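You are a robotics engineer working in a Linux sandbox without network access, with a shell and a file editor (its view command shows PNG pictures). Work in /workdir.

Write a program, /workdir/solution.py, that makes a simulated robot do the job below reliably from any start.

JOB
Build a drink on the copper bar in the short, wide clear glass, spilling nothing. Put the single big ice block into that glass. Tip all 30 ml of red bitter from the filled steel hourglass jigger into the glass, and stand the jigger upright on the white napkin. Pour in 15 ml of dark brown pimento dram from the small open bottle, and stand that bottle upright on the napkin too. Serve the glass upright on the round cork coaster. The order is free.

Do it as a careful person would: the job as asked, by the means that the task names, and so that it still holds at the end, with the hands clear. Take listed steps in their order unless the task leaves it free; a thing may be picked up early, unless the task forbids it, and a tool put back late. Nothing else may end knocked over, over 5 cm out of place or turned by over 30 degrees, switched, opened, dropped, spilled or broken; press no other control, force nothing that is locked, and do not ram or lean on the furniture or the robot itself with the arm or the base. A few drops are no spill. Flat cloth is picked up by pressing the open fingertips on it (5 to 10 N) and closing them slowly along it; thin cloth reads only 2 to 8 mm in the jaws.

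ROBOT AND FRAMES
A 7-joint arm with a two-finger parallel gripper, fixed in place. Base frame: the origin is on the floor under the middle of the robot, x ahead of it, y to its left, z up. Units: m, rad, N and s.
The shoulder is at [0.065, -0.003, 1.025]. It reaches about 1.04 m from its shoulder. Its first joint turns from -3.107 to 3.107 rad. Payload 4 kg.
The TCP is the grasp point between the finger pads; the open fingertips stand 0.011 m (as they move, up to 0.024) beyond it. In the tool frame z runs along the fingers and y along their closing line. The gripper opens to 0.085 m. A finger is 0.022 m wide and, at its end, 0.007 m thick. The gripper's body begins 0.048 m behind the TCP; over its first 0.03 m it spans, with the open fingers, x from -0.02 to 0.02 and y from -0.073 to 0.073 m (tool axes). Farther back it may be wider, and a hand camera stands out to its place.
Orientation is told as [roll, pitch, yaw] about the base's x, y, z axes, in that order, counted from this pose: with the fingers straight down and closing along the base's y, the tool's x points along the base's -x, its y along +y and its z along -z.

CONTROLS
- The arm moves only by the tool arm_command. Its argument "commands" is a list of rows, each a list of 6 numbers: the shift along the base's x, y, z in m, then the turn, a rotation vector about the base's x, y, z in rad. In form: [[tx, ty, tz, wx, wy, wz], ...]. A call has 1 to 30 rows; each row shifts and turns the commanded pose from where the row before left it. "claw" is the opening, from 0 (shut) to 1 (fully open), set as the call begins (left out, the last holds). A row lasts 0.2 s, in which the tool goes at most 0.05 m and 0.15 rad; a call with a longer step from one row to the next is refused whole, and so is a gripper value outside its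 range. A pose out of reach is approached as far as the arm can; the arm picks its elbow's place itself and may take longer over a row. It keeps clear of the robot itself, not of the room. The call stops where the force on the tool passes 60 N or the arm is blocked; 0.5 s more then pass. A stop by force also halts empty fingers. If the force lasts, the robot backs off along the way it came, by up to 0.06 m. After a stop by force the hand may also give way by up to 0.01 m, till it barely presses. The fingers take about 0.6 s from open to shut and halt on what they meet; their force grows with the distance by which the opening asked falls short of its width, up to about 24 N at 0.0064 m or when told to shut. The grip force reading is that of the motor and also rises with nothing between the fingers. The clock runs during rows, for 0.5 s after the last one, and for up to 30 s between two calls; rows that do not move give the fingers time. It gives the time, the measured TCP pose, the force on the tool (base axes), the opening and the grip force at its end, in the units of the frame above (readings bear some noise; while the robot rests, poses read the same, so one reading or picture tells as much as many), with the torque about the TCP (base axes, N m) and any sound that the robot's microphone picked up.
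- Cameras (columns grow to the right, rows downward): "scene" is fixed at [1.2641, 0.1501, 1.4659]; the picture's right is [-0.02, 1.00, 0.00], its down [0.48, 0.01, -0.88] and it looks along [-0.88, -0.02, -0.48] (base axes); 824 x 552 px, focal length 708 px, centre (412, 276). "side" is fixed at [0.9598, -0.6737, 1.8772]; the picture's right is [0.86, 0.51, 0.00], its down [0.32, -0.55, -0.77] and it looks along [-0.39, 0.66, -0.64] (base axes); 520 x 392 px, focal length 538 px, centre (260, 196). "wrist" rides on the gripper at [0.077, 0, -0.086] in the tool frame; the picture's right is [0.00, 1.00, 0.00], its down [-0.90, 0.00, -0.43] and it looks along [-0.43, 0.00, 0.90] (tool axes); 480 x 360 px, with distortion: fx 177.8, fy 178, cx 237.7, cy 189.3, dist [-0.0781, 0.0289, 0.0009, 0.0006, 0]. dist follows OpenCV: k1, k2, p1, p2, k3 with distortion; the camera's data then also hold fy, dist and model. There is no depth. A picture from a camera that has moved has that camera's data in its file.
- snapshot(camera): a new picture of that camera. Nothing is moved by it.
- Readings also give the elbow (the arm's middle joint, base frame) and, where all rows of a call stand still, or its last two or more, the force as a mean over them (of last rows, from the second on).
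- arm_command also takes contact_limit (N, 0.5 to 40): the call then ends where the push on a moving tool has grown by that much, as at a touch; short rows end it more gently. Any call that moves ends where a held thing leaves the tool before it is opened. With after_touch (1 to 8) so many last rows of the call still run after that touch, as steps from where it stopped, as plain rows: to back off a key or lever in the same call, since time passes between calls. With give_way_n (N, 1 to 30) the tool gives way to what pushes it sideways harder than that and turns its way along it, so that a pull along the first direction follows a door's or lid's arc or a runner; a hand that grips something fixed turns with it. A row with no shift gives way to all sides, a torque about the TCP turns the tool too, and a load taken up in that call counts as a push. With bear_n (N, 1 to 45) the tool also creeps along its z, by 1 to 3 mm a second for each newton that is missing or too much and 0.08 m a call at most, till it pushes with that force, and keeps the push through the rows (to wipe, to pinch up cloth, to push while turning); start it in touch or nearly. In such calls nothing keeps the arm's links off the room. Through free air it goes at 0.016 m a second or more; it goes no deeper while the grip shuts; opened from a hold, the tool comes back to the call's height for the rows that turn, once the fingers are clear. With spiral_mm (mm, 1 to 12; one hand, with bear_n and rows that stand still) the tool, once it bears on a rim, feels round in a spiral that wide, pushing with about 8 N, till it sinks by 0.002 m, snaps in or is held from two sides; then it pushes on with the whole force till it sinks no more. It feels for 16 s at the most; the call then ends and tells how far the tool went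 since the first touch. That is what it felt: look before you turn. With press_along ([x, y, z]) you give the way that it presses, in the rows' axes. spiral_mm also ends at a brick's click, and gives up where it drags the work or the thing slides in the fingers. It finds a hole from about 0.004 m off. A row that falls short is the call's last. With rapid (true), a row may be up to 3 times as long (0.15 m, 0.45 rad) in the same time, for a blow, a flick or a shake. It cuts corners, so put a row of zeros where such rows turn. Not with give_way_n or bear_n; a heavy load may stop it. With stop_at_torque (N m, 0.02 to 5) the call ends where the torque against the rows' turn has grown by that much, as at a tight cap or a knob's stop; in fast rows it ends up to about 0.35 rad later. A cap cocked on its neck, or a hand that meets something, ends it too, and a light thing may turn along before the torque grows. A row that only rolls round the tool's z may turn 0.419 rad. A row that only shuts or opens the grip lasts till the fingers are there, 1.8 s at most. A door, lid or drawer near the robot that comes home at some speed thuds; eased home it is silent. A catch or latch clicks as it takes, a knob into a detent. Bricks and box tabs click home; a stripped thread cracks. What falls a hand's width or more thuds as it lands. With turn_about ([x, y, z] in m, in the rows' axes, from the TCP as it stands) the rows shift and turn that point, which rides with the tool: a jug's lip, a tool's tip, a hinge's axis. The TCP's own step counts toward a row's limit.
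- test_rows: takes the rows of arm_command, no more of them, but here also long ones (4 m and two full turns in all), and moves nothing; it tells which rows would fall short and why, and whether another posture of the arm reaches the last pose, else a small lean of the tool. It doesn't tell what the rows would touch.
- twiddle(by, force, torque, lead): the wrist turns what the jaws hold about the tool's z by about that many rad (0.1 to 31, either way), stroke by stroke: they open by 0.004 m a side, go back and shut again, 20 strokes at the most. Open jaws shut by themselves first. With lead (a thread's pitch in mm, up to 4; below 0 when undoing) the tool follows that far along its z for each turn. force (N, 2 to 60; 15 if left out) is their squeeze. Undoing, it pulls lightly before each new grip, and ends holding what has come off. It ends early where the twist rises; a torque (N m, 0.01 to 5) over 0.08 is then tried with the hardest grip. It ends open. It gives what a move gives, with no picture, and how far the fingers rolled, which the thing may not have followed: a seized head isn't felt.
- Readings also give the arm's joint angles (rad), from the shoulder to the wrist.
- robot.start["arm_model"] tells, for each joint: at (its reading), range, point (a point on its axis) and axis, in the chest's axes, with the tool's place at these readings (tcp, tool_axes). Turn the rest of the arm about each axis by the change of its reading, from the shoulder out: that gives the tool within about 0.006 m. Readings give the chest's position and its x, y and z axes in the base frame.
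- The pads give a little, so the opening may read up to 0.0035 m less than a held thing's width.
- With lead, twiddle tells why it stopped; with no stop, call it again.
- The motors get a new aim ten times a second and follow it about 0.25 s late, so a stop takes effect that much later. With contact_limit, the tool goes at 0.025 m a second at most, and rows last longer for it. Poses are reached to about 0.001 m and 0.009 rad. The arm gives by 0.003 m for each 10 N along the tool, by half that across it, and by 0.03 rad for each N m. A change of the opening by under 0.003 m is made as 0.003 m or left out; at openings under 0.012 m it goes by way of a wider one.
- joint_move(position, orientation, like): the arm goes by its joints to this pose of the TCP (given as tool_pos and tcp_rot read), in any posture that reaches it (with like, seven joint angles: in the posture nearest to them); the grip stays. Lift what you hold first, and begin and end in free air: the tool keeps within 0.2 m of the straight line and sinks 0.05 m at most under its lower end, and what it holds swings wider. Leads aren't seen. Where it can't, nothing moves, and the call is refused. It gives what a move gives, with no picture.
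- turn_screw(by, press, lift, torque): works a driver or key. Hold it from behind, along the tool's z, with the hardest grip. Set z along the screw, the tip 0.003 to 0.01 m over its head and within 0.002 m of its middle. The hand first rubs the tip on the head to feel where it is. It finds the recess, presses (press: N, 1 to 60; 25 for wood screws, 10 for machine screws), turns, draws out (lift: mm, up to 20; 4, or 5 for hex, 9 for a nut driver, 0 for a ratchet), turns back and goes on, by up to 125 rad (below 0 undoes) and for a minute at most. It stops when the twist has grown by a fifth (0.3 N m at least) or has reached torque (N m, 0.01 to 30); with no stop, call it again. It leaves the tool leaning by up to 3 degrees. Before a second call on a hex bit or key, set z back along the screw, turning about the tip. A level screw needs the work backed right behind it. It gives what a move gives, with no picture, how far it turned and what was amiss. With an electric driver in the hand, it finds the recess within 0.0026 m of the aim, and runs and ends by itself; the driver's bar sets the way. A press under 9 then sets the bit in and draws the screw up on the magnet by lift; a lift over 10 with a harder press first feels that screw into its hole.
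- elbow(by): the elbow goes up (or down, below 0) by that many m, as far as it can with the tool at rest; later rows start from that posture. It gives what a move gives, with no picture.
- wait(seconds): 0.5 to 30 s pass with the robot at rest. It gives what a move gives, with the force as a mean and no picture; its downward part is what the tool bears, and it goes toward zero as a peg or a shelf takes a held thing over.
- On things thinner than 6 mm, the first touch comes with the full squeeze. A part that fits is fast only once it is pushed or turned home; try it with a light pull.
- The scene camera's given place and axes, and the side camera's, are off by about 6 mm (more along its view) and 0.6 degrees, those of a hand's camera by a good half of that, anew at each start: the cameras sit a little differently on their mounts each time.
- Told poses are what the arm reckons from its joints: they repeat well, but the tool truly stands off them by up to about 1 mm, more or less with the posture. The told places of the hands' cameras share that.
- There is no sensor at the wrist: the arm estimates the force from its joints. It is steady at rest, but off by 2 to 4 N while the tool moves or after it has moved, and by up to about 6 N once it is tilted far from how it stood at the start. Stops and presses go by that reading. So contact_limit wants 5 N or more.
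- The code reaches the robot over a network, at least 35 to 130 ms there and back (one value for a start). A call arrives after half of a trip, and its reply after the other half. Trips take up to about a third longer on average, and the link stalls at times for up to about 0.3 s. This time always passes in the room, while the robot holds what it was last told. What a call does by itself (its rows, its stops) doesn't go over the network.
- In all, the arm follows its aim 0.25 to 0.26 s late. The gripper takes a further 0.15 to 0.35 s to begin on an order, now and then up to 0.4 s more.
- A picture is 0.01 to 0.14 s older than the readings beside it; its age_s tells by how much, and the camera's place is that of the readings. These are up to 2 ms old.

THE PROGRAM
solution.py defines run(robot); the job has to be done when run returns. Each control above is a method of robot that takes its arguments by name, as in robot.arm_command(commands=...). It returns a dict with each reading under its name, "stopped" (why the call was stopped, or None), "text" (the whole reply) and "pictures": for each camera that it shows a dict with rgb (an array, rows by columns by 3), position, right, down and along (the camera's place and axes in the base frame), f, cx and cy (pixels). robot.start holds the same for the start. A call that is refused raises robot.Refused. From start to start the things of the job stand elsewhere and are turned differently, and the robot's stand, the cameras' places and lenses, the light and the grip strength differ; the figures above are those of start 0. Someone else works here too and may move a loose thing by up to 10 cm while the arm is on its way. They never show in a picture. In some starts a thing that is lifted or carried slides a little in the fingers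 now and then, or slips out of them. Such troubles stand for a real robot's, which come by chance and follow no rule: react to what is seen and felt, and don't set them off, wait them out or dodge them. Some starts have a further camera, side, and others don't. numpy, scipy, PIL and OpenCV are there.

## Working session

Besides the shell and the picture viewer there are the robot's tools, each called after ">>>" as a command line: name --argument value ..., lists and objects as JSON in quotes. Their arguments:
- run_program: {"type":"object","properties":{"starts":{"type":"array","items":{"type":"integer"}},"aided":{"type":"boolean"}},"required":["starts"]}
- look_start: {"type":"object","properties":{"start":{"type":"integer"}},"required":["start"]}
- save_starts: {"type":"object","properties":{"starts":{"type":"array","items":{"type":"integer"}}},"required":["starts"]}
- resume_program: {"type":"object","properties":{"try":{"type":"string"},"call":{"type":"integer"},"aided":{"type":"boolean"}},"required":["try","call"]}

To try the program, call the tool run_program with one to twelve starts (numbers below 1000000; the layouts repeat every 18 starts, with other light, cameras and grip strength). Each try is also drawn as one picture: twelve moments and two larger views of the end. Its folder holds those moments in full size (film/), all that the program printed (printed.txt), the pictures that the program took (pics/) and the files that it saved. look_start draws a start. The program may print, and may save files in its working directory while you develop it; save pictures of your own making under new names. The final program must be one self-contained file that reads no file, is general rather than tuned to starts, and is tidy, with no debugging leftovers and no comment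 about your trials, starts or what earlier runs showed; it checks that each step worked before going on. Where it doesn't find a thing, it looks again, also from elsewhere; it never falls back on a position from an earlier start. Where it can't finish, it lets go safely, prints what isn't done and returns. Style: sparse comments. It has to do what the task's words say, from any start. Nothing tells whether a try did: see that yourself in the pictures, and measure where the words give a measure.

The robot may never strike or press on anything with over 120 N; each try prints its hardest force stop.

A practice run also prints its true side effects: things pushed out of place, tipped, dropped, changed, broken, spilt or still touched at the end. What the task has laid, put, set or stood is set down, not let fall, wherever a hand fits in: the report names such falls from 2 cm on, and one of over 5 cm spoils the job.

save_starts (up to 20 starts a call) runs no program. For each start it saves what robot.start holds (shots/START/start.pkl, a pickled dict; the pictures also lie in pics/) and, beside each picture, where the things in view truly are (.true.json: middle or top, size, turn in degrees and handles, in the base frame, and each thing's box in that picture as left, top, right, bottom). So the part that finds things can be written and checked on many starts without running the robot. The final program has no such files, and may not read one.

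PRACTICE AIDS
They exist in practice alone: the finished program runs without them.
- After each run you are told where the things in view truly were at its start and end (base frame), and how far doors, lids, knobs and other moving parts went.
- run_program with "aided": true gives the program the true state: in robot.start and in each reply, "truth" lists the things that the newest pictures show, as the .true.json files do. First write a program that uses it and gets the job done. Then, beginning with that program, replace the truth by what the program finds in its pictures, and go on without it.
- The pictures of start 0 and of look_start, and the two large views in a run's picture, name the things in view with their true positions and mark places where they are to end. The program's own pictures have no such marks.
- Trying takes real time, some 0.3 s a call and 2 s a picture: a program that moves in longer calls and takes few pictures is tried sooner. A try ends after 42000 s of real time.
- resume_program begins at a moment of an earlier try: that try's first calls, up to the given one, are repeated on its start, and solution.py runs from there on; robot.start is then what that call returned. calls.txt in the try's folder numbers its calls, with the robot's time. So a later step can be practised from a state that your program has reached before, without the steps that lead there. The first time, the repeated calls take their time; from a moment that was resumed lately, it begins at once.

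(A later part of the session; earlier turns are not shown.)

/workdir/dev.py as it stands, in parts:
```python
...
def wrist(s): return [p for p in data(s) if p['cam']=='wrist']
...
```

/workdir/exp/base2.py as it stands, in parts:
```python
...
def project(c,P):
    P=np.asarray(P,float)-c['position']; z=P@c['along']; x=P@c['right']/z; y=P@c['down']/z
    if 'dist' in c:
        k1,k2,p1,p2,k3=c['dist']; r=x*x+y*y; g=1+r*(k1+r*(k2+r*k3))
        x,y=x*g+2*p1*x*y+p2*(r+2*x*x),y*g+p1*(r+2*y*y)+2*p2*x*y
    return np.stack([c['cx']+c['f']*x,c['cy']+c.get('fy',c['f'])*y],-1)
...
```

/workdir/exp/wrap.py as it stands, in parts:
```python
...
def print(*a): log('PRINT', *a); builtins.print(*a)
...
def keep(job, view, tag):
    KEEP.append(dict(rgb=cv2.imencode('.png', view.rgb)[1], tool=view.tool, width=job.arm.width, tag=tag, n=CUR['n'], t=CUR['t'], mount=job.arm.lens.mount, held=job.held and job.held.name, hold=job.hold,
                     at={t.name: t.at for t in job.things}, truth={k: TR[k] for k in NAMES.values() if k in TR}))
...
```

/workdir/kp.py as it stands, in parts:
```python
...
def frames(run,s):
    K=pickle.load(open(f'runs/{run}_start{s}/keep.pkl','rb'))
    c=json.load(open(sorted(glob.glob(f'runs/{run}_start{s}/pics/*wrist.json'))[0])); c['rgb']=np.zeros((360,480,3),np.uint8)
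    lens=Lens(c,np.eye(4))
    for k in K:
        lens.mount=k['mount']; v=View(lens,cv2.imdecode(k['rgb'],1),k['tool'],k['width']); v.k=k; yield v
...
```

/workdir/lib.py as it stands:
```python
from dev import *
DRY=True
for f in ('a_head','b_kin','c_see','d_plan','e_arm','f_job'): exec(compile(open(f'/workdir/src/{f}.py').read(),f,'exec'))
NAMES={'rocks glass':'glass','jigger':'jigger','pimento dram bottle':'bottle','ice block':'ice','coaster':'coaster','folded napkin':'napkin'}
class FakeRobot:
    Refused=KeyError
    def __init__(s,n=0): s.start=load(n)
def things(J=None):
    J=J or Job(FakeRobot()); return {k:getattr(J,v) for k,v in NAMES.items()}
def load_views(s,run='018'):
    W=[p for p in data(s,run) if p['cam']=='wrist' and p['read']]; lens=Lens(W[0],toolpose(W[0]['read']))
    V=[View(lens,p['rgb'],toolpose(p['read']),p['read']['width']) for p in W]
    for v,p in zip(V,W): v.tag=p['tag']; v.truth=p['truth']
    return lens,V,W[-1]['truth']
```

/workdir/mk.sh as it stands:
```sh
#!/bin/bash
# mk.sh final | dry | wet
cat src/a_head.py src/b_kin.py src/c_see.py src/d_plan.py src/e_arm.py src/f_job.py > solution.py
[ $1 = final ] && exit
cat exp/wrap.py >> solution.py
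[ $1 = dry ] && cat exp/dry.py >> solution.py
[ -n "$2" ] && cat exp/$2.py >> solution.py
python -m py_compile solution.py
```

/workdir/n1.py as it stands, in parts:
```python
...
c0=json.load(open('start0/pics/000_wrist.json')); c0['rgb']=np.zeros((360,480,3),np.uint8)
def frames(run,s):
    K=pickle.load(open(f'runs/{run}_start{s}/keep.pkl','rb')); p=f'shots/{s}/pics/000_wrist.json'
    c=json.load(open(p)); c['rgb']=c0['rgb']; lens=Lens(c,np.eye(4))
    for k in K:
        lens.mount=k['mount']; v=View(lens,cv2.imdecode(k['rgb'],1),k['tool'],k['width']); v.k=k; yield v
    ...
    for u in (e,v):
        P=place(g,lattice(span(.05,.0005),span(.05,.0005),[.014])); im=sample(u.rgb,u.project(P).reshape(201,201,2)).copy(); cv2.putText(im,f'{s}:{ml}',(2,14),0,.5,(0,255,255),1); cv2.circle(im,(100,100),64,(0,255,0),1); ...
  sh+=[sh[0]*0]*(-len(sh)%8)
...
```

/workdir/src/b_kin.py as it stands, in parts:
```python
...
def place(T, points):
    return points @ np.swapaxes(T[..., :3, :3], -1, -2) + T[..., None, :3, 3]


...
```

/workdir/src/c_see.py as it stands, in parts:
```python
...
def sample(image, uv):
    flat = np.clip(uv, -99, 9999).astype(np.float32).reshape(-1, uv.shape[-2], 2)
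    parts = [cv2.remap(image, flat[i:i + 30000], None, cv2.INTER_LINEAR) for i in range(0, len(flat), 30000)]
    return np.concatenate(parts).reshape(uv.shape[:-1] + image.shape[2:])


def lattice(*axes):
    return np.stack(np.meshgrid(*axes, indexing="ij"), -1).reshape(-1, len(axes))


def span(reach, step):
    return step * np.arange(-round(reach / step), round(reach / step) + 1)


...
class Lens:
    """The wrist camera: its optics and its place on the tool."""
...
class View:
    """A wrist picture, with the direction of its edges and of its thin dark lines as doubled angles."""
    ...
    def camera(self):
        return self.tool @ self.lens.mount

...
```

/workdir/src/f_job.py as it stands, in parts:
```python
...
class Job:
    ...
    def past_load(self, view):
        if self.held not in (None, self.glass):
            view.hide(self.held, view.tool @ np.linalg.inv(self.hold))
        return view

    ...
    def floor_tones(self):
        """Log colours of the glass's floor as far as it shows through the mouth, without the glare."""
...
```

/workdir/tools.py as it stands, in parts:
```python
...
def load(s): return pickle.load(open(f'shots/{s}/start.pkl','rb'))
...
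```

>>> run_program --starts '[403,406,409,500,501,502,503,504,505,506,507,508]' --aided true

```text
start 403: the program ran to its end; ended at 416 s after 354 calls; force stops 0; side effects: rocks glass tipped; spilled 15 ml or g; rocks glass is still touched; something was spilt; picture: runs/032_start403/film.png
truly, at the start (base frame, m): ice block middle [0.687, 0.143, 0.976], turned 59.0 degrees; rocks glass top [0.416, 0.172, 0.957], turned -77.0 degrees; jigger middle [0.412, 0.341, 1.006], turned 162.0 degrees; rocks glass middle [0.416, 0.172, 0.986], turned -77.0 degrees; folded napkin middle [0.624, 0.34, 0.948], turned -168.0 degrees; pimento dram bottle middle [0.498, -0.176, 1.04], turned -78.0 degrees; coaster middle [0.499, -0.037, 0.948], turned -95.0 degrees; medium shaker tin middle [0.325, 0.407, 1.03], turned 90.0 degrees; shaker lid middle [0.434, 0.428, 1.082], turned 90.0 degrees; mixing tin middle [0.378, -0.004, 1.009], turned 90.0 degrees; cobbler shaker middle [0.435, 0.428, 0.998], turned 90.0 degrees; cut mixing glass middle [0.325, 0.504, 1.013], turned 90.0 degrees; large shaker tin middle [0.403, 0.53, 1.034], turned 90.0 degrees; salt tube cap middle [0.365, 0.597, 1.026], turned 90.0 degrees; dropper cap middle [0.415, 0.591, 1.005], turned 90.0 degrees
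truly, at the end (base frame, m): ice block middle [0.687, 0.143, 0.976], turned 59.0 degrees; rocks glass top [0.721, 0.135, 1.327], turned -2.0 degrees; jigger middle [0.412, 0.341, 1.006], turned 162.0 degrees; rocks glass middle [0.708, 0.114, 1.312], turned -2.0 degrees; folded napkin middle [0.624, 0.34, 0.948], turned -168.0 degrees; pimento dram bottle middle [0.656, 0.391, 1.047], turned -33.0 degrees; coaster middle [0.497, -0.036, 0.948], turned -95.0 degrees; ice tongs middle [0.84, 0.196, 0.957], turned 90.0 degrees; cocktail strainer middle [0.68, -0.021, 0.952], turned 102.0 degrees; vermouth bottle middle [0.85, 0.4, 1.106], turned 90.0 degrees
truly, parts that move: torch igniter slides from 0 (shut) to 4 (open) mm: -0 at the start, -0 to -0 on the way, -0 at the end; torch gas knob turns from 0 (shut) to 90 (open) degrees: 0 at the start, 0 to 0 on the way, 0 at the end
The glass's floor shows about 15 ml of dram.

start 406: the program did not end by itself; ended at 157 s after 109 calls; force stops 0; side effects: none; picture: runs/032_start406/film.png
truly, at the start (base frame, m): ice block middle [0.593, 0.138, 0.976], turned -57.0 degrees; rocks glass top [0.461, 0.178, 0.957], turned -75.0 degrees; jigger middle [0.467, 0.301, 1.006], turned -167.0 degrees; rocks glass middle [0.461, 0.178, 0.986], turned -75.0 degrees; folded napkin middle [0.673, 0.355, 0.948], turned 138.0 degrees; pimento dram bottle middle [0.549, -0.136, 1.04], turned -88.0 degrees; coaster middle [0.558, 0.009, 0.948], turned -26.0 degrees; tall jigger middle [0.392, -0.302, 1.013], turned 90.0 degrees; torch igniter middle [0.365, -0.388, 1.104], slid to -0.0 (shut 0.0, open 0.004); torch gas knob middle [0.365, -0.373, 1.076], turned to 0.0 degrees (shut 0.0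, open 90.0); mixing tin middle [0.428, 0.047, 1.009], turned 90.0 degrees; wide jigger middle [0.406, -0.36, 1.005], turned 90.0 degrees; bar torch middle [0.365, -0.44, 1.025], turned 90.0 degrees; red bitter bottle cap middle [0.54, -0.45, 1.235], turned 102.0 degrees; ice cube middle [0.659, -0.186, 0.962], turned 158.0 degrees; red bitter bottle middle [0.54, -0.45, 1.093], turned 102.0 degrees
truly, at the end (base frame, m): ice block middle [0.593, 0.138, 0.976], turned -57.0 degrees; rocks glass top [0.461, 0.178, 0.957], turned -75.0 degrees; jigger middle [0.467, 0.301, 1.006], turned -167.0 degrees; rocks glass middle [0.461, 0.178, 0.986], turned -75.0 degrees; folded napkin middle [0.673, 0.355, 0.948], turned 138.0 degrees; pimento dram bottle middle [0.549, -0.136, 1.04], turned -88.0 degrees; coaster middle [0.558, 0.009, 0.948], turned -26.0 degrees; mixing tin middle [0.428, 0.047, 1.009], turned 90.0 degrees; ice cube middle [0.659, -0.186, 0.962], turned 158.0 degrees; ice cube middle [0.7, -0.163, 0.962], turned 87.0 degrees; ice cube middle [0.659, -0.233, 0.962], turned -153.0 degrees; ice tub middle [0.7, -0.21, 0.976], turned 90.0 degrees; ice cube middle [0.7, -0.21, 0.962], turned 89.0 degrees; tall jigger middle [0.392, -0.302, 1.013], turned 90.0 degrees; cocktail strainer middle [0.73, 0.029, 0.952], turned 102.0 degrees; ice cube middle [0.741, -0.186, 0.962], turned 28.0 degrees
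truly, parts that move: torch igniter slides from 0 (shut) to 4 (open) mm: -0 at the start, -0 to -0 on the way, -0 at the end; torch gas knob turns from 0 (shut) to 90 (open) degrees: 0 at the start, 0 to 0 on the way, 0 at the end

start 409: the program ran to its end; ended at 435 s after 362 calls; force stops 0; side effects: rocks glass tipped; spilled 14 ml or g; rocks glass is still touched; something was spilt; picture: runs/032_start409/film.png
truly, at the start (base frame, m): ice block middle [0.528, 0.126, 0.976], turned 17.0 degrees; rocks glass top [0.412, 0.268, 0.957], turned 48.0 degrees; jigger middle [0.308, 0.326, 1.006], turned 66.0 degrees; rocks glass middle [0.412, 0.268, 0.986], turned 48.0 degrees; folded napkin middle [0.65, 0.462, 0.948], turned -112.0 degrees; pimento dram bottle middle [0.474, -0.333, 1.04], turned -157.0 degrees; coaster middle [0.53, 0.03, 0.948], turned 90.0 degrees; medium shaker tin middle [0.325, 0.457, 1.03], turned 90.0 degrees; shaker lid middle [0.434, 0.478, 1.082], turned 90.0 degrees; cut mixing glass middle [0.325, 0.554, 1.013], turned 90.0 degrees; cobbler shaker middle [0.435, 0.478, 0.998], turned 90.0 degrees; large shaker tin middle [0.403, 0.58, 1.034], turned 90.0 degrees; salt tube cap middle [0.365, 0.647, 1.026], turned 90.0 degrees; mixing tin middle [0.378, 0.046, 1.009], turned 90.0 degrees; salt tube middle [0.365, 0.647, 0.989], turned 90.0 degrees; dropper cap middle [0.415, 0.641, 1.005], turned 90.0 degrees
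truly, at the end (base frame, m): ice block middle [0.528, 0.126, 0.976], turned 17.0 degrees; rocks glass top [0.721, 0.135, 1.325], turned -78.0 degrees; jigger middle [0.308, 0.326, 1.006], turned 66.0 degrees; rocks glass middle [0.709, 0.113, 1.31], turned -78.0 degrees; folded napkin middle [0.65, 0.462, 0.948], turned -112.0 degrees; pimento dram bottle middle [0.705, 0.483, 1.047], turned -30.0 degrees; coaster middle [0.529, 0.031, 0.948], turned 90.0 degrees; cocktail strainer middle [0.68, 0.029, 0.952], turned 102.0 degrees; vermouth bottle stopper middle [0.85, 0.45, 1.266], turned 90.0 degrees; ice tongs middle [0.84, 0.246, 0.957], turned 90.0 degrees; ice cube middle [0.65, -0.163, 0.962], turned 87.0 degrees; ice cube middle [0.691, -0.186, 0.962], turned 28.0 degrees; mixing tin middle [0.378, 0.046, 1.009], turned 90.0 degrees; vermouth bottle middle [0.85, 0.45, 1.106], turned 90.0 degrees
truly, parts that move: torch igniter slides from 0 (shut) to 4 (open) mm: -0 at the start, -0 to -0 on the way, -0 at the end; torch gas knob turns from 0 (shut) to 90 (open) degrees: 0 at the start, 0 to 0 on the way, 0 at the end
The glass's floor shows about 15 ml of dram.

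start 500: the program ran to its end; ended at 422 s after 376 calls; force stops 0; side effects: rocks glass tipped; spilled 17 ml or g; rocks glass is still touched; something was spilt; picture: runs/032_start500/film.png
truly, at the start (base frame, m): ice block middle [0.65, 0.13, 0.976], turned 90.0 degrees; rocks glass top [0.521, 0.162, 0.957], turned 90.0 degrees; jigger middle [0.457, 0.314, 1.006], turned -116.0 degrees; rocks glass middle [0.521, 0.162, 0.986], turned 90.0 degrees; folded napkin middle [0.733, 0.381, 0.948], turned 37.0 degrees; pimento dram bottle middle [0.599, -0.134, 1.04], turned -88.0 degrees; coaster middle [0.63, 0.03, 0.948], turned 90.0 degrees; medium shaker tin middle [0.425, 0.457, 1.03], turned 90.0 degrees; mixing tin middle [0.478, 0.047, 1.009], turned 90.0 degrees; shaker lid middle [0.534, 0.478, 1.082], turned 90.0 degrees; cobbler shaker middle [0.535, 0.478, 0.998], turned 90.0 degrees; cut mixing glass middle [0.425, 0.554, 1.013], turned 90.0 degrees
truly, at the end (base frame, m): ice block middle [0.65, 0.13, 0.976], turned 90.0 degrees; rocks glass top [0.72, 0.134, 1.327], turned 166.0 degrees; jigger middle [0.457, 0.314, 1.006], turned -116.0 degrees; rocks glass middle [0.707, 0.112, 1.311], turned 166.0 degrees; folded napkin middle [0.733, 0.381, 0.948], turned 37.0 degrees; pimento dram bottle middle [0.741, 0.44, 1.047], turned -44.0 degrees; coaster middle [0.629, 0.031, 0.948], turned 90.0 degrees; cocktail strainer middle [0.78, 0.029, 0.952], turned 102.0 degrees; mixing tin middle [0.478, 0.047, 1.009], turned 90.0 degrees; ice cube middle [0.75, -0.163, 0.962], turned 87.0 degrees; vermouth bottle stopper middle [0.95, 0.45, 1.266], turned 90.0 degrees; ice tongs middle [0.94, 0.246, 0.957],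 turned 90.0 degrees; ice cube middle [0.709, -0.186, 0.962], turned 158.0 degrees
truly, parts that move: torch igniter slides from 0 (shut) to 4 (open) mm: -0 at the start, -0 to -0 on the way, -0 at the end; torch gas knob turns from 0 (shut) to 90 (open) degrees: 0 at the start, 0 to 0 on the way, 0 at the end
The glass's floor shows about 17 ml of dram.

start 501: the program ran to its end; ended at 376 s after 309 calls; force stops 0; side effects: rocks glass tipped; spilled 17 ml or g; rocks glass is still touched; something was spilt; picture: runs/032_start501/film.png
truly, at the start (base frame, m): ice block middle [0.561, 0.11, 0.976], turned -97.0 degrees; rocks glass top [0.471, 0.112, 0.957], turned 90.0 degrees; jigger middle [0.469, 0.212, 1.006], turned 49.0 degrees; rocks glass middle [0.471, 0.112, 0.986], turned 90.0 degrees; folded napkin middle [0.676, 0.412, 0.948], turned -163.0 degrees; pimento dram bottle middle [0.54, -0.215, 1.04], turned -111.0 degrees; coaster middle [0.58, -0.02, 0.948], turned 90.0 degrees; shaker lid middle [0.484, 0.428, 1.082], turned 90.0 degrees; medium shaker tin middle [0.375, 0.407, 1.03], turned 90.0 degrees; cobbler shaker middle [0.485, 0.428, 0.998], turned 90.0 degrees; mixing tin middle [0.428, -0.003, 1.009], turned 90.0 degrees; cut mixing glass middle [0.375, 0.504, 1.013], turned 90.0 degrees; large shaker tin middle [0.453, 0.53, 1.034], turned 90.0 degrees; salt tube cap middle [0.415, 0.597, 1.026], turned 90.0 degrees; dropper cap middle [0.465, 0.591, 1.005], turned 90.0 degrees; dropper cap middle [0.505, 0.594, 1.005], turned 110.0 degrees
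truly, at the end (base frame, m): ice block middle [0.561, 0.11, 0.976], turned -97.0 degrees; rocks glass top [0.721, 0.136, 1.324], turned -112.0 degrees; jigger middle [0.469, 0.212, 1.006], turned 49.0 degrees; rocks glass middle [0.708, 0.114, 1.308], turned -112.0 degrees; folded napkin middle [0.676, 0.412, 0.948], turned -163.0 degrees; pimento dram bottle middle [0.701, 0.466, 1.047], turned -29.0 degrees; coaster middle [0.579, -0.019, 0.948], turned 90.0 degrees; vermouth bottle stopper middle [0.9, 0.4, 1.266], turned 90.0 degrees; cocktail strainer middle [0.73, -0.021, 0.952], turned 102.0 degrees; ice tongs middle [0.89, 0.196, 0.957], turned 90.0 degrees; mixing tin middle [0.428, -0.003, 1.009], turned 90.0 degrees; vermouth bottle middle [0.9, 0.4, 1.106], turned 90.0 degrees
truly, parts that move: torch igniter slides from 0 (shut) to 4 (open) mm: -0 at the start, -0 to -0 on the way, -0 at the end; torch gas knob turns from 0 (shut) to 90 (open) degrees: 0 at the start, 0 to 0 on the way, 0 at the end
The glass's floor shows about 21 ml of dram.

start 502: the program ran to its end; ended at 409 s after 333 calls; force stops 0; side effects: rocks glass tipped; spilled 15 ml or g; rocks glass is still touched; something was spilt; picture: runs/032_start502/film.png
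truly, at the start (base frame, m): ice block middle [0.612, 0.115, 0.976], turned 96.0 degrees; rocks glass top [0.521, 0.162, 0.957], turned 90.0 degrees; jigger middle [0.449, 0.219, 1.006], turned 109.0 degrees; rocks glass middle [0.521, 0.162, 0.986], turned 90.0 degrees; folded napkin middle [0.743, 0.322, 0.948], turned 130.0 degrees; pimento dram bottle middle [0.592, -0.17, 1.04], turned 151.0 degrees; coaster middle [0.62, 0.007, 0.948], turned -3.0 degrees; mixing tin middle [0.478, 0.047, 1.009], turned 90.0 degrees; tall jigger middle [0.442, -0.302, 1.013], turned 90.0 degrees; torch gas knob middle [0.415, -0.373, 1.076], turned to 0.0 degrees (shut 0.0, open 90.0); torch igniter middle [0.415, -0.388, 1.104], slid to -0.0 (shut 0.0, open 0.004); wide jigger middle [0.456, -0.36, 1.005], turned 90.0 degrees
truly, at the end (base frame, m): ice block middle [0.612, 0.115, 0.976], turned 96.0 degrees; rocks glass top [0.721, 0.137, 1.326], turned -143.0 degrees; jigger middle [0.449, 0.219, 1.006], turned 109.0 degrees; rocks glass middle [0.709, 0.115, 1.31], turned -143.0 degrees; folded napkin middle [0.743, 0.322, 0.948], turned 130.0 degrees; pimento dram bottle middle [0.799, 0.316, 1.047], turned 173.0 degrees; coaster middle [0.62, 0.008, 0.948], turned -3.0 degrees; cocktail strainer middle [0.78, 0.029, 0.952], turned 102.0 degrees; mixing tin middle [0.478, 0.047, 1.009], turned 90.0 degrees; ice cube middle [0.75, -0.163, 0.962], turned 87.0 degrees; ice tongs middle [0.94, 0.246, 0.957], turned 90.0 degrees; ice cube middle [0.709, -0.186, 0.962], turned 158.0 degrees
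truly, parts that move: torch gas knob turns from 0 (shut) to 90 (open) degrees: 0 at the start, 0 to 0 on the way, 0 at the end; torch igniter slides from 0 (shut) to 4 (open) mm: -0 at the start, -0 to -0 on the way, -0 at the end
The glass's floor shows about 15 ml of dram.

start 503: the program ran to its end; ended at 432 s after 371 calls; force stops 0; side effects: rocks glass tipped; spilled 17 ml or g; rocks glass is still touched; something was spilt; picture: runs/032_start503/film.png
truly, at the start (base frame, m): ice block middle [0.682, 0.086, 0.976], turned -46.0 degrees; rocks glass top [0.521, 0.062, 0.957], turned 90.0 degrees; jigger middle [0.45, 0.255, 1.006], turned 98.0 degrees; rocks glass middle [0.521, 0.062, 0.986], turned 90.0 degrees; folded napkin middle [0.719, 0.271, 0.948], turned -133.0 degrees; pimento dram bottle middle [0.585, -0.359, 1.04], turned 74.0 degrees; coaster middle [0.605, -0.13, 0.948], turned 62.0 degrees; mixing tin middle [0.478, -0.053, 1.009], turned 90.0 degrees; tall jigger middle [0.442, -0.402, 1.013], turned 90.0 degrees
truly, at the end (base frame, m): ice block middle [0.682, 0.086, 0.976], turned -46.0 degrees; rocks glass top [0.721, 0.135, 1.324], turned -171.0 degrees; jigger middle [0.45, 0.255, 1.006], turned 98.0 degrees; rocks glass middle [0.709, 0.113, 1.309], turned -171.0 degrees; folded napkin middle [0.719, 0.271, 0.948], turned -133.0 degrees; pimento dram bottle middle [0.776, 0.275, 1.047], turned 148.0 degrees; coaster middle [0.604, -0.129, 0.948], turned 62.0 degrees; vermouth bottle stopper middle [0.95, 0.35, 1.266], turned 90.0 degrees; shaker lid middle [0.534, 0.378, 1.082], turned 90.0 degrees; mixing tin middle [0.478, -0.053, 1.009], turned 90.0 degrees; cocktail strainer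 middle [0.78, -0.071, 0.952], turned 102.0 degrees; ice tongs middle [0.94, 0.146, 0.957], turned 90.0 degrees; vermouth bottle middle [0.95, 0.35, 1.106], turned 90.0 degrees; cobbler shaker middle [0.535, 0.378, 0.998], turned 90.0 degrees
truly, parts that move: torch igniter slides from 0 (shut) to 4 (open) mm: -0 at the start, -0 to -0 on the way, -0 at the end; torch gas knob turns from 0 (shut) to 90 (open) degrees: 0 at the start, 0 to 0 on the way, 0 at the end
The glass's floor shows about 17 ml of dram.

start 504: the program ran to its end; ended at 418 s after 346 calls; force stops 0; side effects: rocks glass tipped; spilled 15 ml or g; rocks glass is still touched; something was spilt; picture: runs/032_start504/film.png
truly, at the start (base frame, m): ice block middle [0.704, 0.167, 0.976], turned -93.0 degrees; rocks glass top [0.421, 0.162, 0.957], turned 90.0 degrees; jigger middle [0.375, 0.298, 1.006], turned 153.0 degrees; rocks glass middle [0.421, 0.162, 0.986], turned 90.0 degrees; folded napkin middle [0.627, 0.427, 0.948], turned -83.0 degrees; pimento dram bottle middle [0.489, -0.184, 1.04], turned 33.0 degrees; coaster middle [0.52, 0.02, 0.948], turned 166.0 degrees; shaker lid middle [0.434, 0.478, 1.082], turned 90.0 degrees; medium shaker tin middle [0.325, 0.457, 1.03], turned 90.0 degrees; cobbler shaker middle [0.435, 0.478, 0.998], turned 90.0 degrees; cut mixing glass middle [0.325, 0.554, 1.013], turned 90.0 degrees; large shaker tin middle [0.403, 0.58, 1.034], turned 90.0 degrees; mixing tin middle [0.378, 0.046, 1.009], turned 90.0 degrees; salt tube cap middle [0.365, 0.647, 1.026], turned 90.0 degrees; dropper cap middle [0.415, 0.641, 1.005], turned 90.0 degrees; dropper cap middle [0.455, 0.644, 1.005], turned 110.0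 degrees
truly, at the end (base frame, m): ice block middle [0.704, 0.167, 0.976], turned -93.0 degrees; rocks glass top [0.72, 0.135, 1.325], turned -171.0 degrees; jigger middle [0.375, 0.298, 1.006], turned 153.0 degrees; rocks glass middle [0.708, 0.113, 1.309], turned -171.0 degrees; folded napkin middle [0.627, 0.427, 0.948], turned -83.0 degrees; pimento dram bottle middle [0.664, 0.437, 1.047], turned 108.0 degrees; coaster middle [0.52, 0.02, 0.948], turned 166.0 degrees; cocktail strainer middle [0.68, 0.029, 0.952], turned 102.0 degrees; vermouth bottle stopper middle [0.85, 0.45, 1.266], turned 90.0 degrees; ice tongs middle [0.84, 0.246, 0.957], turned 90.0 degrees; mixing tin middle [0.378, 0.046, 1.009], turned 90.0 degrees; vermouth bottle middle [0.85, 0.45, 1.106], turned 90.0 degrees
truly, parts that move: torch igniter slides from 0 (shut) to 4 (open) mm: -0 at the start, -0 to -0 on the way, -0 at the end; torch gas knob turns from 0 (shut) to 90 (open) degrees: 0 at the start, 0 to 0 on the way, 0 at the end
The glass's floor shows about 14 ml of dram.

start 505: the program ran to its end; ended at 398 s after 309 calls; force stops 0; side effects: rocks glass tipped; spilled 18 ml or g; rocks glass is still touched; something was spilt; picture: runs/032_start505/film.png
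truly, at the start (base frame, m): ice block middle [0.61, 0.085, 0.976], turned -146.0 degrees; rocks glass top [0.471, 0.112, 0.957], turned 90.0 degrees; jigger middle [0.427, 0.262, 1.006], turned -127.0 degrees; rocks glass middle [0.471, 0.112, 0.986], turned 90.0 degrees; folded napkin middle [0.694, 0.403, 0.948], turned -149.0 degrees; pimento dram bottle middle [0.535, -0.222, 1.04], turned 26.0 degrees; coaster middle [0.58, -0.02, 0.948], turned 90.0 degrees; mixing tin middle [0.428, -0.003, 1.009], turned 90.0 degrees; tall jigger middle [0.392, -0.352, 1.013], turned 90.0 degrees
truly, at the end (base frame, m): ice block middle [0.61, 0.085, 0.976], turned -146.0 degrees; rocks glass top [0.724, 0.142, 1.326], turned -176.0 degrees; jigger middle [0.427, 0.262, 1.006], turned -127.0 degrees; rocks glass middle [0.711, 0.12, 1.312], turned -176.0 degrees; folded napkin middle [0.694, 0.403, 0.948], turned -149.0 degrees; pimento dram bottle middle [0.728, 0.423, 1.047], turned 80.0 degrees; coaster middle [0.579, -0.019, 0.948], turned 90.0 degrees; vermouth bottle stopper middle [0.9, 0.4, 1.266], turned 90.0 degrees; cocktail strainer middle [0.73, -0.021, 0.952], turned 102.0 degrees; ice tongs middle [0.89, 0.196, 0.957], turned 90.0 degrees; mixing tin middle [0.428, -0.003, 1.009], turned 90.0 degrees; vermouth bottle middle [0.9, 0.4, 1.106], turned 90.0 degrees
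truly, parts that move: torch igniter slides from 0 (shut) to 4 (open) mm: -0 at the start, -0 to -0 on the way, -0 at the end; torch gas knob turns from 0 (shut) to 90 (open) degrees: 0 at the start, 0 to 0 on the way, 0 at the end
The glass's floor shows about 23 ml of dram.

start 506: the program ran to its end; ended at 413 s after 333 calls; force stops 0; side effects: rocks glass tipped; spilled 14 ml or g; rocks glass is still touched; something was spilt; picture: runs/032_start506/film.png
truly, at the start (base frame, m): ice block middle [0.65, 0.03, 0.976], turned 90.0 degrees; rocks glass top [0.496, 0.022, 0.957], turned 104.0 degrees; jigger middle [0.47, 0.238, 1.006], turned 80.0 degrees; rocks glass middle [0.496, 0.022, 0.986], turned 104.0 degrees; folded napkin middle [0.759, 0.248, 0.948], turned -88.0 degrees; pimento dram bottle middle [0.598, -0.334, 1.04], turned 20.0 degrees; coaster middle [0.63, -0.07, 0.948], turned 90.0 degrees; mixing tin middle [0.478, -0.053, 1.009], turned 90.0 degrees; medium shaker tin middle [0.425, 0.357, 1.03], turned 90.0 degrees; shaker lid middle [0.534, 0.378, 1.082], turned 90.0 degrees; cobbler shaker middle [0.535, 0.378, 0.998], turned 90.0 degrees
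truly, at the end (base frame, m): ice block middle [0.65, 0.03, 0.976], turned 90.0 degrees; rocks glass top [0.72, 0.135, 1.325], turned 176.0 degrees; jigger middle [0.47, 0.238, 1.006], turned 80.0 degrees; rocks glass middle [0.707, 0.114, 1.309], turned 176.0 degrees; folded napkin middle [0.759, 0.248, 0.948], turned -88.0 degrees; pimento dram bottle middle [0.795, 0.29, 1.047], turned 74.0 degrees; coaster middle [0.63, -0.07, 0.948], turned 90.0 degrees; shaker lid middle [0.534, 0.378, 1.082], turned 90.0 degrees; mixing tin middle [0.478, -0.053, 1.009], turned 90.0 degrees; cocktail strainer middle [0.78, -0.071, 0.952], turned 102.0 degrees; ice tongs middle [0.94, 0.146, 0.957], turned 90.0 degrees; vermouth bottle middle [0.95, 0.35, 1.106], turned 90.0 degrees; cobbler shaker middle [0.535, 0.378, 0.998], turned 90.0 degrees
truly, parts that move: torch igniter slides from 0 (shut) to 4 (open) mm: -0 at the start, -0 to -0 on the way, -0 at the end; torch gas knob turns from 0 (shut) to 90 (open) degrees: 0 at the start, 0 to 0 on the way, 0 at the end
The glass's floor shows about 16 ml of dram.

start 507: the program ran to its end; ended at 521 s after 456 calls; force stops 0; side effects: rocks glass tipped; spilled 15 ml or g; rocks glass is still touched; something was spilt; picture: runs/032_start507/film.png
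truly, at the start (base frame, m): ice block middle [0.567, 0.12, 0.976], turned 30.0 degrees; rocks glass top [0.471, 0.162, 0.957], turned 90.0 degrees; jigger middle [0.399, 0.278, 1.006], turned -66.0 degrees; rocks glass middle [0.471, 0.162, 0.986], turned 90.0 degrees; folded napkin middle [0.703, 0.328, 0.948], turned -87.0 degrees; pimento dram bottle middle [0.554, -0.262, 1.04], turned -83.0 degrees; coaster middle [0.556, 0.016, 0.948], turned -2.0 degrees; mixing tin middle [0.428, 0.047, 1.009], turned 90.0 degrees; medium shaker tin middle [0.375, 0.457, 1.03], turned 90.0 degrees; shaker lid middle [0.484, 0.478, 1.082], turned 90.0 degrees
truly, at the end (base frame, m): ice block middle [0.567, 0.12, 0.976], turned 30.0 degrees; rocks glass top [0.72, 0.135, 1.326], turned -178.0 degrees; jigger middle [0.399, 0.278, 1.006], turned -66.0 degrees; rocks glass middle [0.708, 0.113, 1.31], turned -178.0 degrees; folded napkin middle [0.703, 0.328, 0.948], turned -87.0 degrees; pimento dram bottle middle [0.743, 0.33, 1.047], turned -16.0 degrees; coaster middle [0.555, 0.018, 0.948], turned -2.0 degrees; cocktail strainer middle [0.73, 0.029, 0.952], turned 102.0 degrees; vermouth bottle stopper middle [0.9, 0.45, 1.266], turned 90.0 degrees; mixing tin middle [0.428, 0.047, 1.009], turned 90.0 degrees; ice tongs middle [0.89, 0.246, 0.957], turned 90.0 degrees; ice cube middle [0.7, -0.163, 0.962], turned 87.0 degrees; ice cube middle [0.741, -0.186, 0.962], turned 28.0 degrees; ice cube middle [0.659, -0.186, 0.962], turned 158.0 degrees
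truly, parts that move: torch igniter slides from 0 (shut) to 4 (open) mm: -0 at the start, -0 to -0 on the way, -0 at the end; torch gas knob turns from 0 (shut) to 90 (open) degrees: 0 at the start, 0 to 0 on the way, 0 at the end
The glass's floor shows about 15 ml of dram.

start 508: the program ran to its end; ended at 410 s after 322 calls; force stops 0; side effects: rocks glass tipped; spilled 16 ml or g; rocks glass is still touched; something was spilt; picture: runs/032_start508/film.png
truly, at the start (base frame, m): ice block middle [0.697, 0.127, 0.976], turned 93.0 degrees; rocks glass top [0.462, 0.204, 0.957], turned -78.0 degrees; jigger middle [0.519, 0.282, 1.006], turned -143.0 degrees; rocks glass middle [0.462, 0.204, 0.986], turned -78.0 degrees; folded napkin middle [0.689, 0.331, 0.948], turned 18.0 degrees; pimento dram bottle middle [0.54, -0.263, 1.04], turned -122.0 degrees; coaster middle [0.571, 0.072, 0.948], turned -40.0 degrees; mixing tin middle [0.428, -0.004, 1.009], turned 90.0 degrees; tall jigger middle [0.392, -0.352, 1.013], turned 90.0 degrees; torch gas knob middle [0.365, -0.424, 1.076], turned to 0.0 degrees (shut 0.0, open 90.0); torch igniter middle [0.365, -0.438, 1.104], slid to -0.0 (shut 0.0, open 0.004); wide jigger middle [0.406, -0.41, 1.005], turned 90.0 degrees; ice cube middle [0.659, -0.236, 0.962], turned 158.0 degrees
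truly, at the end (base frame, m): ice block middle [0.697, 0.127, 0.976], turned 93.0 degrees; rocks glass top [0.72, 0.134, 1.326], turned 6.0 degrees; jigger middle [0.519, 0.282, 1.006], turned -143.0 degrees; rocks glass middle [0.708, 0.112, 1.311], turned 6.0 degrees; folded napkin middle [0.689, 0.331, 0.948], turned 18.0 degrees; pimento dram bottle middle [0.714, 0.382, 1.047], turned -55.0 degrees; coaster middle [0.571, 0.072, 0.948], turned -40.0 degrees; vermouth bottle stopper middle [0.9, 0.4, 1.266], turned 90.0 degrees; cocktail strainer middle [0.73, -0.021, 0.952], turned 102.0 degrees; ice tongs middle [0.89, 0.196, 0.957], turned 90.0 degrees; mixing tin middle [0.428, -0.004, 1.009], turned 90.0 degrees; vermouth bottle middle [0.9, 0.4, 1.106], turned 90.0 degrees
truly, parts that move: torch gas knob turns from 0 (shut) to 90 (open) degrees: 0 at the start, 0 to 0 on the way, 0 at the end; torch igniter slides from 0 (shut) to 4 (open) mm: -0 at the start, -0 to -0 on the way, -0 at the end
At the glass on the coaster: the glass is not where it was.
The glass's floor shows about 17 ml of dram.
```

```bash
cd /workdir; ./mk.sh final; ls -la runs/032_start406; tail -30 runs/032_start406/log.txt | cut -c1-220; cat runs/032_start406/printed.txt | tail; tail -5 runs/032_start406/calls.txt; grep -E "survey|PLAN" runs/032_start403/log.txt | cut -c1-200; free -m
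```

```text
total 1644
drwxr-xr-x   4 agent agent    4096 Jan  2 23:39 .
drwxr-xr-x 155 agent agent    4096 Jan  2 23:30 ..
-rw-r--r--   1 agent agent    2268 Jan  1  1970 calls.txt
drwxr-xr-x   2 agent agent    4096 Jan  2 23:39 film
-rw-r--r--   1 agent agent 1574753 Jan  1  1970 film.png
-rw-r--r--   1 agent agent     158 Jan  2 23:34 log.txt
drwxr-xr-x   2 agent agent    4096 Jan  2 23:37 pics
-rw-r--r--   1 agent agent       0 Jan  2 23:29 printed.txt
-rw-r--r--   1 agent agent   79834 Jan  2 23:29 solution.py
[70 82.8 298] REFUSED joint_move it found no way there; nothing moved [-1.09 -0.2  -0.51  1.57 -0.18  1.32  0.19] [-1.22  0.41 -1.03  0.96 -0.52  1.75  1.24]
104 152.7 s arm_command
105 152.8 s snapshot
106 155.2 s joint_move
107 156.8 s arm_command
108 156.9 s snapshot
[118 156.7 557] survey coa [-0.8 -0.5] nap [-1.6 -1.6] gla [-0.9 -0.7] bot [-0.8  1.4] jig [-0.6 -0.7] ice [-2. -1.] 25
[118 156.7 596] PLAN glass 0.65 [0.19, 0.0, 0.02, 0.03, 0.19] [ 0.313  0.21  -0.181  1.188  0.038  1.746  0.026] 38.9s
[137 218.8 762] PLAN bottle 1.45 [0.25, 0.01, 0.01, 0.09, 0.14, 0.0, 0.25] [-1.051  0.047  0.082  2.085 -1.469  1.307  2.098] 18.7s
               total        used        free      shared  buff/cache   available
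Mem:            3984         267        3796          13          89        3717
Swap:              0           0           0
```

```bash
cd /workdir && for s in 403 409 500 501 502 503 504 505 506 507 508; do echo "$s $(awk '/covered/&&$9>70&&$5>0.02{printf "c%d@%s ", $5*100,$9} /covered/&&$9<70{n++;c+=$5} /INSPECT/{printf "T%s(%d,c%d) ", $5,n,100*c/n; n=0;c=0} /NOD/{printf "n%s ", $5}' runs/032_start$s/log.txt) $(tail -1 runs/032_start$s/log.txt)"; done; grep -h -E "STOP|INHAND|TRUTH|REFUSED" runs/032_start*/log.txt | grep -v "STOP touch" | cut -c1-200 | head -20
```

```text
403 c4@88.9 c13@88.9 c11@88.9 c11@88.9 c15@89.2 c6@89.2 c10@89.2 c4@89.2 c10@89.6 c20@89.6 c41@89.6 T0.219(4,c45) n4 T0.265(4,c49) n4 T0.341(9,c60) n3 T0.374(9,c64)  [354 416.2 11555] END
409 c4@89.6 c5@89.6 c8@89.6 c5@89.6 c8@89.9 c9@89.9 c3@89.9 c8@89.9 c5@90.3 c19@90.3 c28@90.3 T0.097(4,c18) n6 T0.123(4,c24) n7 T0.197(4,c40) n6 T0.247(4,c50) n5 T0.384(9,c70)  [362 435.1 11809] END
500 c4@89.9 c3@89.9 c4@89.9 c3@90.3 c11@90.3 c16@90.3 c9@90.3 c47@90.6 T0.133(4,c29) n6 T0.301(5,c58) n2 T0.300(7,c57) n3 T0.333(9,c61) n4 T0.334(9,c62) n5 T0.439(4,c77)  [376 422.3 12195] END
501 c56@91.0 T0.358(9,c65) n3 T0.505(4,c82)  [309 375.7 9477] END
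502 c9@89.6 c5@89.6 c4@89.6 c23@89.6 c52@89.9 T0.194(4,c41) n5 T0.234(4,c46) n5 T0.342(9,c61) n4 T0.372(9,c66)  [333 408.8 11394] END
503 c3@89.6 c9@89.6 c8@89.6 c6@89.6 c5@89.9 c3@89.9 c3@89.9 c3@89.9 c4@90.3 c6@90.3 c11@90.3 c28@90.3 c31@90.6 T0.072(4,c19) n7 T0.256(4,c51) n3 T0.340(9,c64) n2 T0.347(9,c65) n3 T0.454(4,c77)  [371 431.5 12105] END
504 c4@89.2 c13@89.2 c4@89.2 c3@89.2 c6@89.6 c3@89.6 c3@89.9 c10@89.9 c8@89.9 c25@89.9 c14@90.3 c30@90.3 c26@90.3 T0.291(4,c56) n3 T0.348(9,c65) n3 T0.365(9,c66)  [346 418.0 11408] END
505 c8@88.5 c12@88.5 c10@88.5 c7@88.5 c4@88.9 c3@88.9 c7@88.9 c10@88.9 c10@89.2 c59@89.2 T0.126(4,c25) n6 T0.203(4,c40) n5 T0.529(4,c83)  [309 397.9 11172] END
506 c6@92.0 c7@92.0 c7@92.0 c5@92.0 c12@92.4 c21@92.4 c76@92.4 T0.178(4,c35) n5 T0.268(4,c53) n4 T0.266(4,c49) n5 T0.424(4,c75)  [333 412.7 11230] END
507 c3@91.7 c7@91.7 c10@91.7 c7@91.7 c3@92.0 c4@92.0 c7@92.0 c42@92.0 T0.089(4,c18) n6 T0.116(4,c24) n7 T0.115(4,c23) n8 T0.143(4,c32) n9 T0.163(4,c35) n7 T0.135(4,c28) n9 T0.180(4,c37) n8 T0.207(4,c45) n7 T0.257(4,c55) n6 T0.309(8,c60) n5 T0.350(9,c64) n5 T0.369(9,c68)  [456 520.5 13614] END
508 c16@92.4 c71@92.4 T0.440(4,c79)  [322 409.5 8055] END
[1 0.0 0] REFUSED joint_move it found no way there; nothing moved [ 0.77 -0.17 -0.23  1.15 -0.1   1.67  0.09] [0.77 0.08 0.01 1.15 0.   1.91 2.38]
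[2 0.0 0] REFUSED joint_move it found no way there; nothing moved [ 0.77 -0.17 -0.24  1.15 -0.1   1.67  0.09] [0.77 0.08 0.01 1.15 0.   1.91 2.38]
[3 0.0 1] REFUSED joint_move it found no way there; nothing moved [ 1.07 -0.17 -0.04  1.16 -0.02  1.67  0.02] [0.77 0.08 0.01 1.15 0.   1.91 2.38]
[4 0.0 1] REFUSED joint_move it found no way there; nothing moved [ 1.22 -0.17  0.06  1.16  0.02  1.67 -0.01] [0.77 0.08 0.01 1.15 0.   1.91 2.38]
[5 0.0 1] REFUSED joint_move it found no way there; nothing moved [ 0.42 -0.19 -0.45  1.14 -0.2   1.69  0.18] [0.77 0.08 0.01 1.15 0.   1.91 2.38]
[6 0.0 1] REFUSED joint_move it found no way there; nothing moved [ 0.3  -0.2  -0.51  1.14 -0.24  1.69  0.22] [0.77 0.08 0.01 1.15 0.   1.91 2.38]
[76 77.9 315] REFUSED joint_move it found no way there; nothing moved [-1.09 -0.2  -0.51  1.57 -0.18  1.32  0.19] [-1.21  0.4  -1.01  0.96 -0.53  1.76  1.24]
[77 77.9 316] REFUSED joint_move it found no way there; nothing moved [-0.93 -0.19 -0.4   1.58 -0.14  1.31  0.15] [-1.21  0.4  -1.01  0.96 -0.53  1.76  1.24]
[78 77.9 316] REFUSED joint_move it found no way there; nothing moved [-0.86 -0.19 -0.35  1.58 -0.12  1.31  0.13] [-1.21  0.4  -1.01  0.96 -0.53  1.76  1.24]
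[79 77.9 316] REFUSED joint_move it found no way there; nothing moved [-0.8  -0.18 -0.3   1.58 -0.1   1.31  0.11] [-1.21  0.4  -1.01  0.96 -0.53  1.76  1.24]
[133 213.3 730] STOP stopped in row 11: touch [] [0.4989, -0.0365, 1.0108] [1.4, -1.8, -1.2] 0.0732
[165 268.1 890] INHAND bottle [ 2.8 -1.8  0.1] dtilt 0 w 0.0808
[167 269.8 898] INHAND bottle [ 3.  -1.8 -0.1] dtilt -0 w 0.0808
[169 271.0 904] INHAND bottle [ 3.2 -0.6 -0.1] dtilt -1 w 0.0808
[171 272.0 908] INHAND bottle [ 3.  -1.1 -0.1] dtilt -0 w 0.0808
[179 275.5 1368] INHAND bottle [ 2.6 -1.3 -0.9] dtilt -0 w 0.0808
[181 276.4 1503] INHAND bottle [ 3.3 -1.  -0.2] dtilt -1 w 0.0808
[183 277.2 1638] INHAND bottle [ 3.1 -0.8 -0.6] dtilt 0 w 0.0808
[187 278.9 1838] INHAND bottle [ 3.  -1.1 -0. ] dtilt 0 w 0.0808
[189 279.8 1925] INHAND bottle [ 3.2 -1.1 -1. ] dtilt -0 w 0.0808
```

```bash
cd /workdir && cat > n4.py <<'E'
# gauge features of the last inspection against the true ml
from n1 import *
ML={k:v for k,v in ML.items() if v and k[0]=='023'}
ML.update({('032',s):m for s,m in {403:15,409:14,500:17,501:17,502:15,503:17,504:15,505:18,506:14,507:15,508:16}.items()})
def frames(run,s):
    K=pickle.load(open(f'runs/{run}_start{s}/keep.pkl','rb')); p=f'shots/{s}/pics/000_wrist.json' if run=='023' else sorted(glob.glob(f'runs/{run}_start{s}/pics/*wrist.json'))[0]
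    c=json.load(open(p)); c['rgb']=c0['rgb']; lens=Lens(c,np.eye(4))
    for k in K:
        if k['held']=='bottle' and k['tag'] in('covered','look'):
            lens.mount=k['mount']; v=View(lens,cv2.imdecode(k['rgb'],1),k['tool'],k['width']); v.k=k; yield v
J=Job(FakeRobot()); J.held=J.bottle; D={}; sh=[]
tl=lambda v:np.degrees(np.arccos((v.tool@np.linalg.inv(v.k['hold']))[2,2]))
for (run,s),ml in sorted(ML.items(),key=lambda a:a[1]):
    C=[v for v in frames(run,s) if abs(tl(v)-68)<1.5]; groups=[[C[0]]]
    for v in C[1:]:
        if v.k['t']-groups[-1][-1].k['t']>2.5: groups.append([])
        groups[-1].append(v)
    def tones(v):
        J.glass.at=v.k['at']['glass']; J.hold=v.k['hold']; J.look=lambda:J.past_load(v); return J.floor_tones()
    D[run,s]=ml,[[tones(v) for v in g] for g in groups]
    for v in (groups[-1][0],groups[-1][-1]):
        P=place(v.k['at']['glass'],lattice(span(.045,.0005),span(.045,.0005),[.012])); im=sample(v.rgb,v.project(P).reshape(181,181,2)).copy(); cv2.putText(im,f'{s}:{ml}',(2,14),0,.5,(0,255,255),1); cv2.circle(im,(90,90),64,(0,255,0),1); sh.append(im)
    print(s,((v.camera[:3,3]-v.k['at']['glass'][:3,3])*1e3).round(),len(D[run,s][1][0][0])/3209)
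pickle.dump(D,open('gauge32.pkl','wb'))
sh+=[sh[0]*0]*(-len(sh)%8); cv2.imwrite('v/n4.png',np.vstack([np.hstack(sh[i:i+8]) for i in range(0,len(sh),8)])[...,::-1])
E
python n4.py; cat > n5.py <<'E'
import pickle,numpy as np
D=pickle.load(open('gauge32.pkl','rb'))
F={'tint':lambda r,g,b:max((r-g).mean(),-.45*g.mean()),'cov':lambda r,g,b:((r-g>.2)|(g<-1.2)).mean(),'c.1':lambda r,g,b:((r-g>.1)|(g<-1.)).mean(),'c.4':lambda r,g,b:((r-g>.4)|(g<-1.4)).mean(),'g<-.4':lambda r,g,b:(g<-.4).mean(),'b<-.5':lambda r,g,b:(b<-.5).mean(),'-r':lambda r,g,b:-r.mean(),'-g':lambda r,g,b:-g.mean(),'-b':lambda r,g,b:-b.mean(),'r-g':lambda r,g,b:(r-g).mean(),'r-b':lambda r,g,b:(r-b).mean(),'rg/p90':lambda r,g,b:(r-g).mean()/np.percentile(r-g,90),'clip.4':lambda r,g,b:np.clip(np.maximum(r-g,-.3*g)/.4,0,1).mean(),'p90':lambda r,g,b:np.percentile(r-g,90)}
print(' '*18,*['%6s'%k for k in F]); X=[];Y=[];S=[]
for k,(ml,G) in D.items():
    cork=np.median(G[0][0],0); x=np.array([[f(*(t-cork).T) for f in F.values()] for t in G[-1]]); X.append(x.mean(0)); Y.append(ml); S.append(x.std(0,ddof=1))
    print(k[0],'%3d'%k[1],ml,'n',len(x),'%3d'%np.exp(cork[0]),*['%6.2f'%a for a in x.mean(0)])
X,Y=np.array(X),np.array(Y); fit=[np.polyfit(x,Y,1) for x in X.T]
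print('rms ml            ',*['%6.2f'%np.std(np.polyval(f,x)-Y) for f,x in zip(fit,X.T)]); print('frame noise ml    ',*['%6.2f'%(f[0]*s) for f,s in zip(fit,np.mean(S,0))]); print('at 15             ',*['%6.2f'%((15-f[1])/f[0]) for f in fit]); print(fit[:2])
E
python n5.py
```

```text
21 [-51. -19. 183.] 0.7743845434714864
28 [-50. -19. 179.] 0.7843564973511997
7 [-54. -43. 183.] 0.5855406668744157
8 [-67. -20. 189.] 0.6095356808974759
19 [-58. -36. 186.] 0.6017450919289499
26 [-68. -20. 180.] 0.5870987846681209
24 [-59. -42. 174.] 0.5285135556248053
409 [-23.  52. 178.] 0.7245247740729199
506 [-58. -38. 184.] 0.5908382673730134
11 [-63. -28. 187.] 0.6067310688688065
403 [-62. -27. 181.] 0.5777500779058897
502 [-60. -33. 186.] 0.5983172327827984
504 [-49. -25. 184.] 0.7743845434714864
507 [-62. -31. 186.] 0.6163913991897787
508 [ -6. -53. 173.] 0.8055468993455905
500 [-64. -33. 186.] 0.5855406668744157
501 [-58. -46. 176.] 0.5409784979744469
503 [-65. -17. 188.] 0.603303209722655
505 [-60. -36. 186.] 0.5902150202555313
                     tint    cov    c.1    c.4  g<-.4  b<-.5     -r     -g     -b    r-g    r-b rg/p90 clip.4    p90
023  21 11 n 3 238   0.29   0.58   0.66   0.37   0.61   0.56   0.27   0.56   0.70   0.29   0.43   0.47   0.60   0.61
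023  28 12 n 7 202   0.22   0.45   0.54   0.24   0.46   0.43   0.20   0.42   0.51   0.22   0.31   0.39   0.47   0.54
023   7 13 n 7 206   0.27   0.52   0.61   0.32   0.46   0.44   0.13   0.40   0.52   0.27   0.39   0.42   0.53   0.64
023   8 13 n 4 187   0.30   0.56   0.64   0.37   0.50   0.50   0.13   0.43   0.58   0.30   0.45   0.44   0.57   0.67
023  19 13 n 7 175   0.28   0.55   0.64   0.33   0.51   0.48   0.18   0.47   0.58   0.28   0.40   0.43   0.56   0.64
023  26 13 n 3 176   0.32   0.55   0.65   0.37   0.50   0.50   0.17   0.50   0.68   0.32   0.51   0.42   0.57   0.78
023  24 14 n 3 184   0.32   0.59   0.69   0.36   0.54   0.51   0.17   0.48   0.62   0.32   0.45   0.45   0.60   0.69
032 409 14 n 9 205   0.38   0.70   0.77   0.49   0.71   0.68   0.30   0.68   0.92   0.38   0.63   0.52   0.70   0.75
032 506 14 n 4 186   0.42   0.75   0.82   0.54   0.68   0.68   0.20   0.63   0.90   0.42   0.70   0.54   0.75   0.79
023  11 15 n 3 183   0.39   0.69   0.76   0.49   0.65   0.62   0.25   0.64   0.82   0.39   0.57   0.50   0.69   0.78
032 403 15 n 9 175   0.37   0.64   0.72   0.46   0.62   0.60   0.24   0.62   0.82   0.37   0.57   0.48   0.65   0.78
032 502 15 n 9 180   0.37   0.66   0.74   0.47   0.63   0.60   0.23   0.61   0.80   0.37   0.56   0.47   0.66   0.79
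032 504 15 n 9 181   0.37   0.67   0.75   0.47   0.63   0.60   0.21   0.58   0.74   0.37   0.53   0.50   0.67   0.73
032 507 15 n 9 192   0.37   0.69   0.77   0.47   0.66   0.60   0.24   0.61   0.74   0.37   0.50   0.51   0.68   0.72
032 508 16 n 4 198   0.44   0.79   0.84   0.61   0.78   0.77   0.33   0.77   1.08   0.44   0.75   0.58   0.78   0.76
032 500 17 n 4 180   0.44   0.77   0.84   0.58   0.75   0.68   0.30   0.74   0.87   0.44   0.57   0.55   0.76   0.79
032 501 17 n 4 170   0.51   0.82   0.87   0.65   0.77   0.74   0.26   0.76   1.04   0.51   0.79   0.58   0.81   0.87
032 503 17 n 4 230   0.45   0.77   0.84   0.58   0.75   0.70   0.32   0.77   0.99   0.45   0.67   0.54   0.77   0.84
032 505 18 n 4 192   0.53   0.83   0.88   0.70   0.83   0.78   0.37   0.90   1.16   0.53   0.79   0.60   0.83   0.88
rms ml               0.75   0.89   0.87   0.82   1.01   1.06   1.34   0.92   1.05   0.75   1.08   1.01   0.89   0.94
frame noise ml       0.96   1.19   1.27   0.95   1.06   1.08   1.01   1.06   1.00   0.97   0.92   1.24   1.13   1.16
at 15                0.39   0.69   0.76   0.50   0.67   0.63   0.26   0.64   0.85   0.39   0.59   0.51   0.69   0.76
[array([20.6361161 ,  6.93587556]), array([14.80478397,  4.76435732])]
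```

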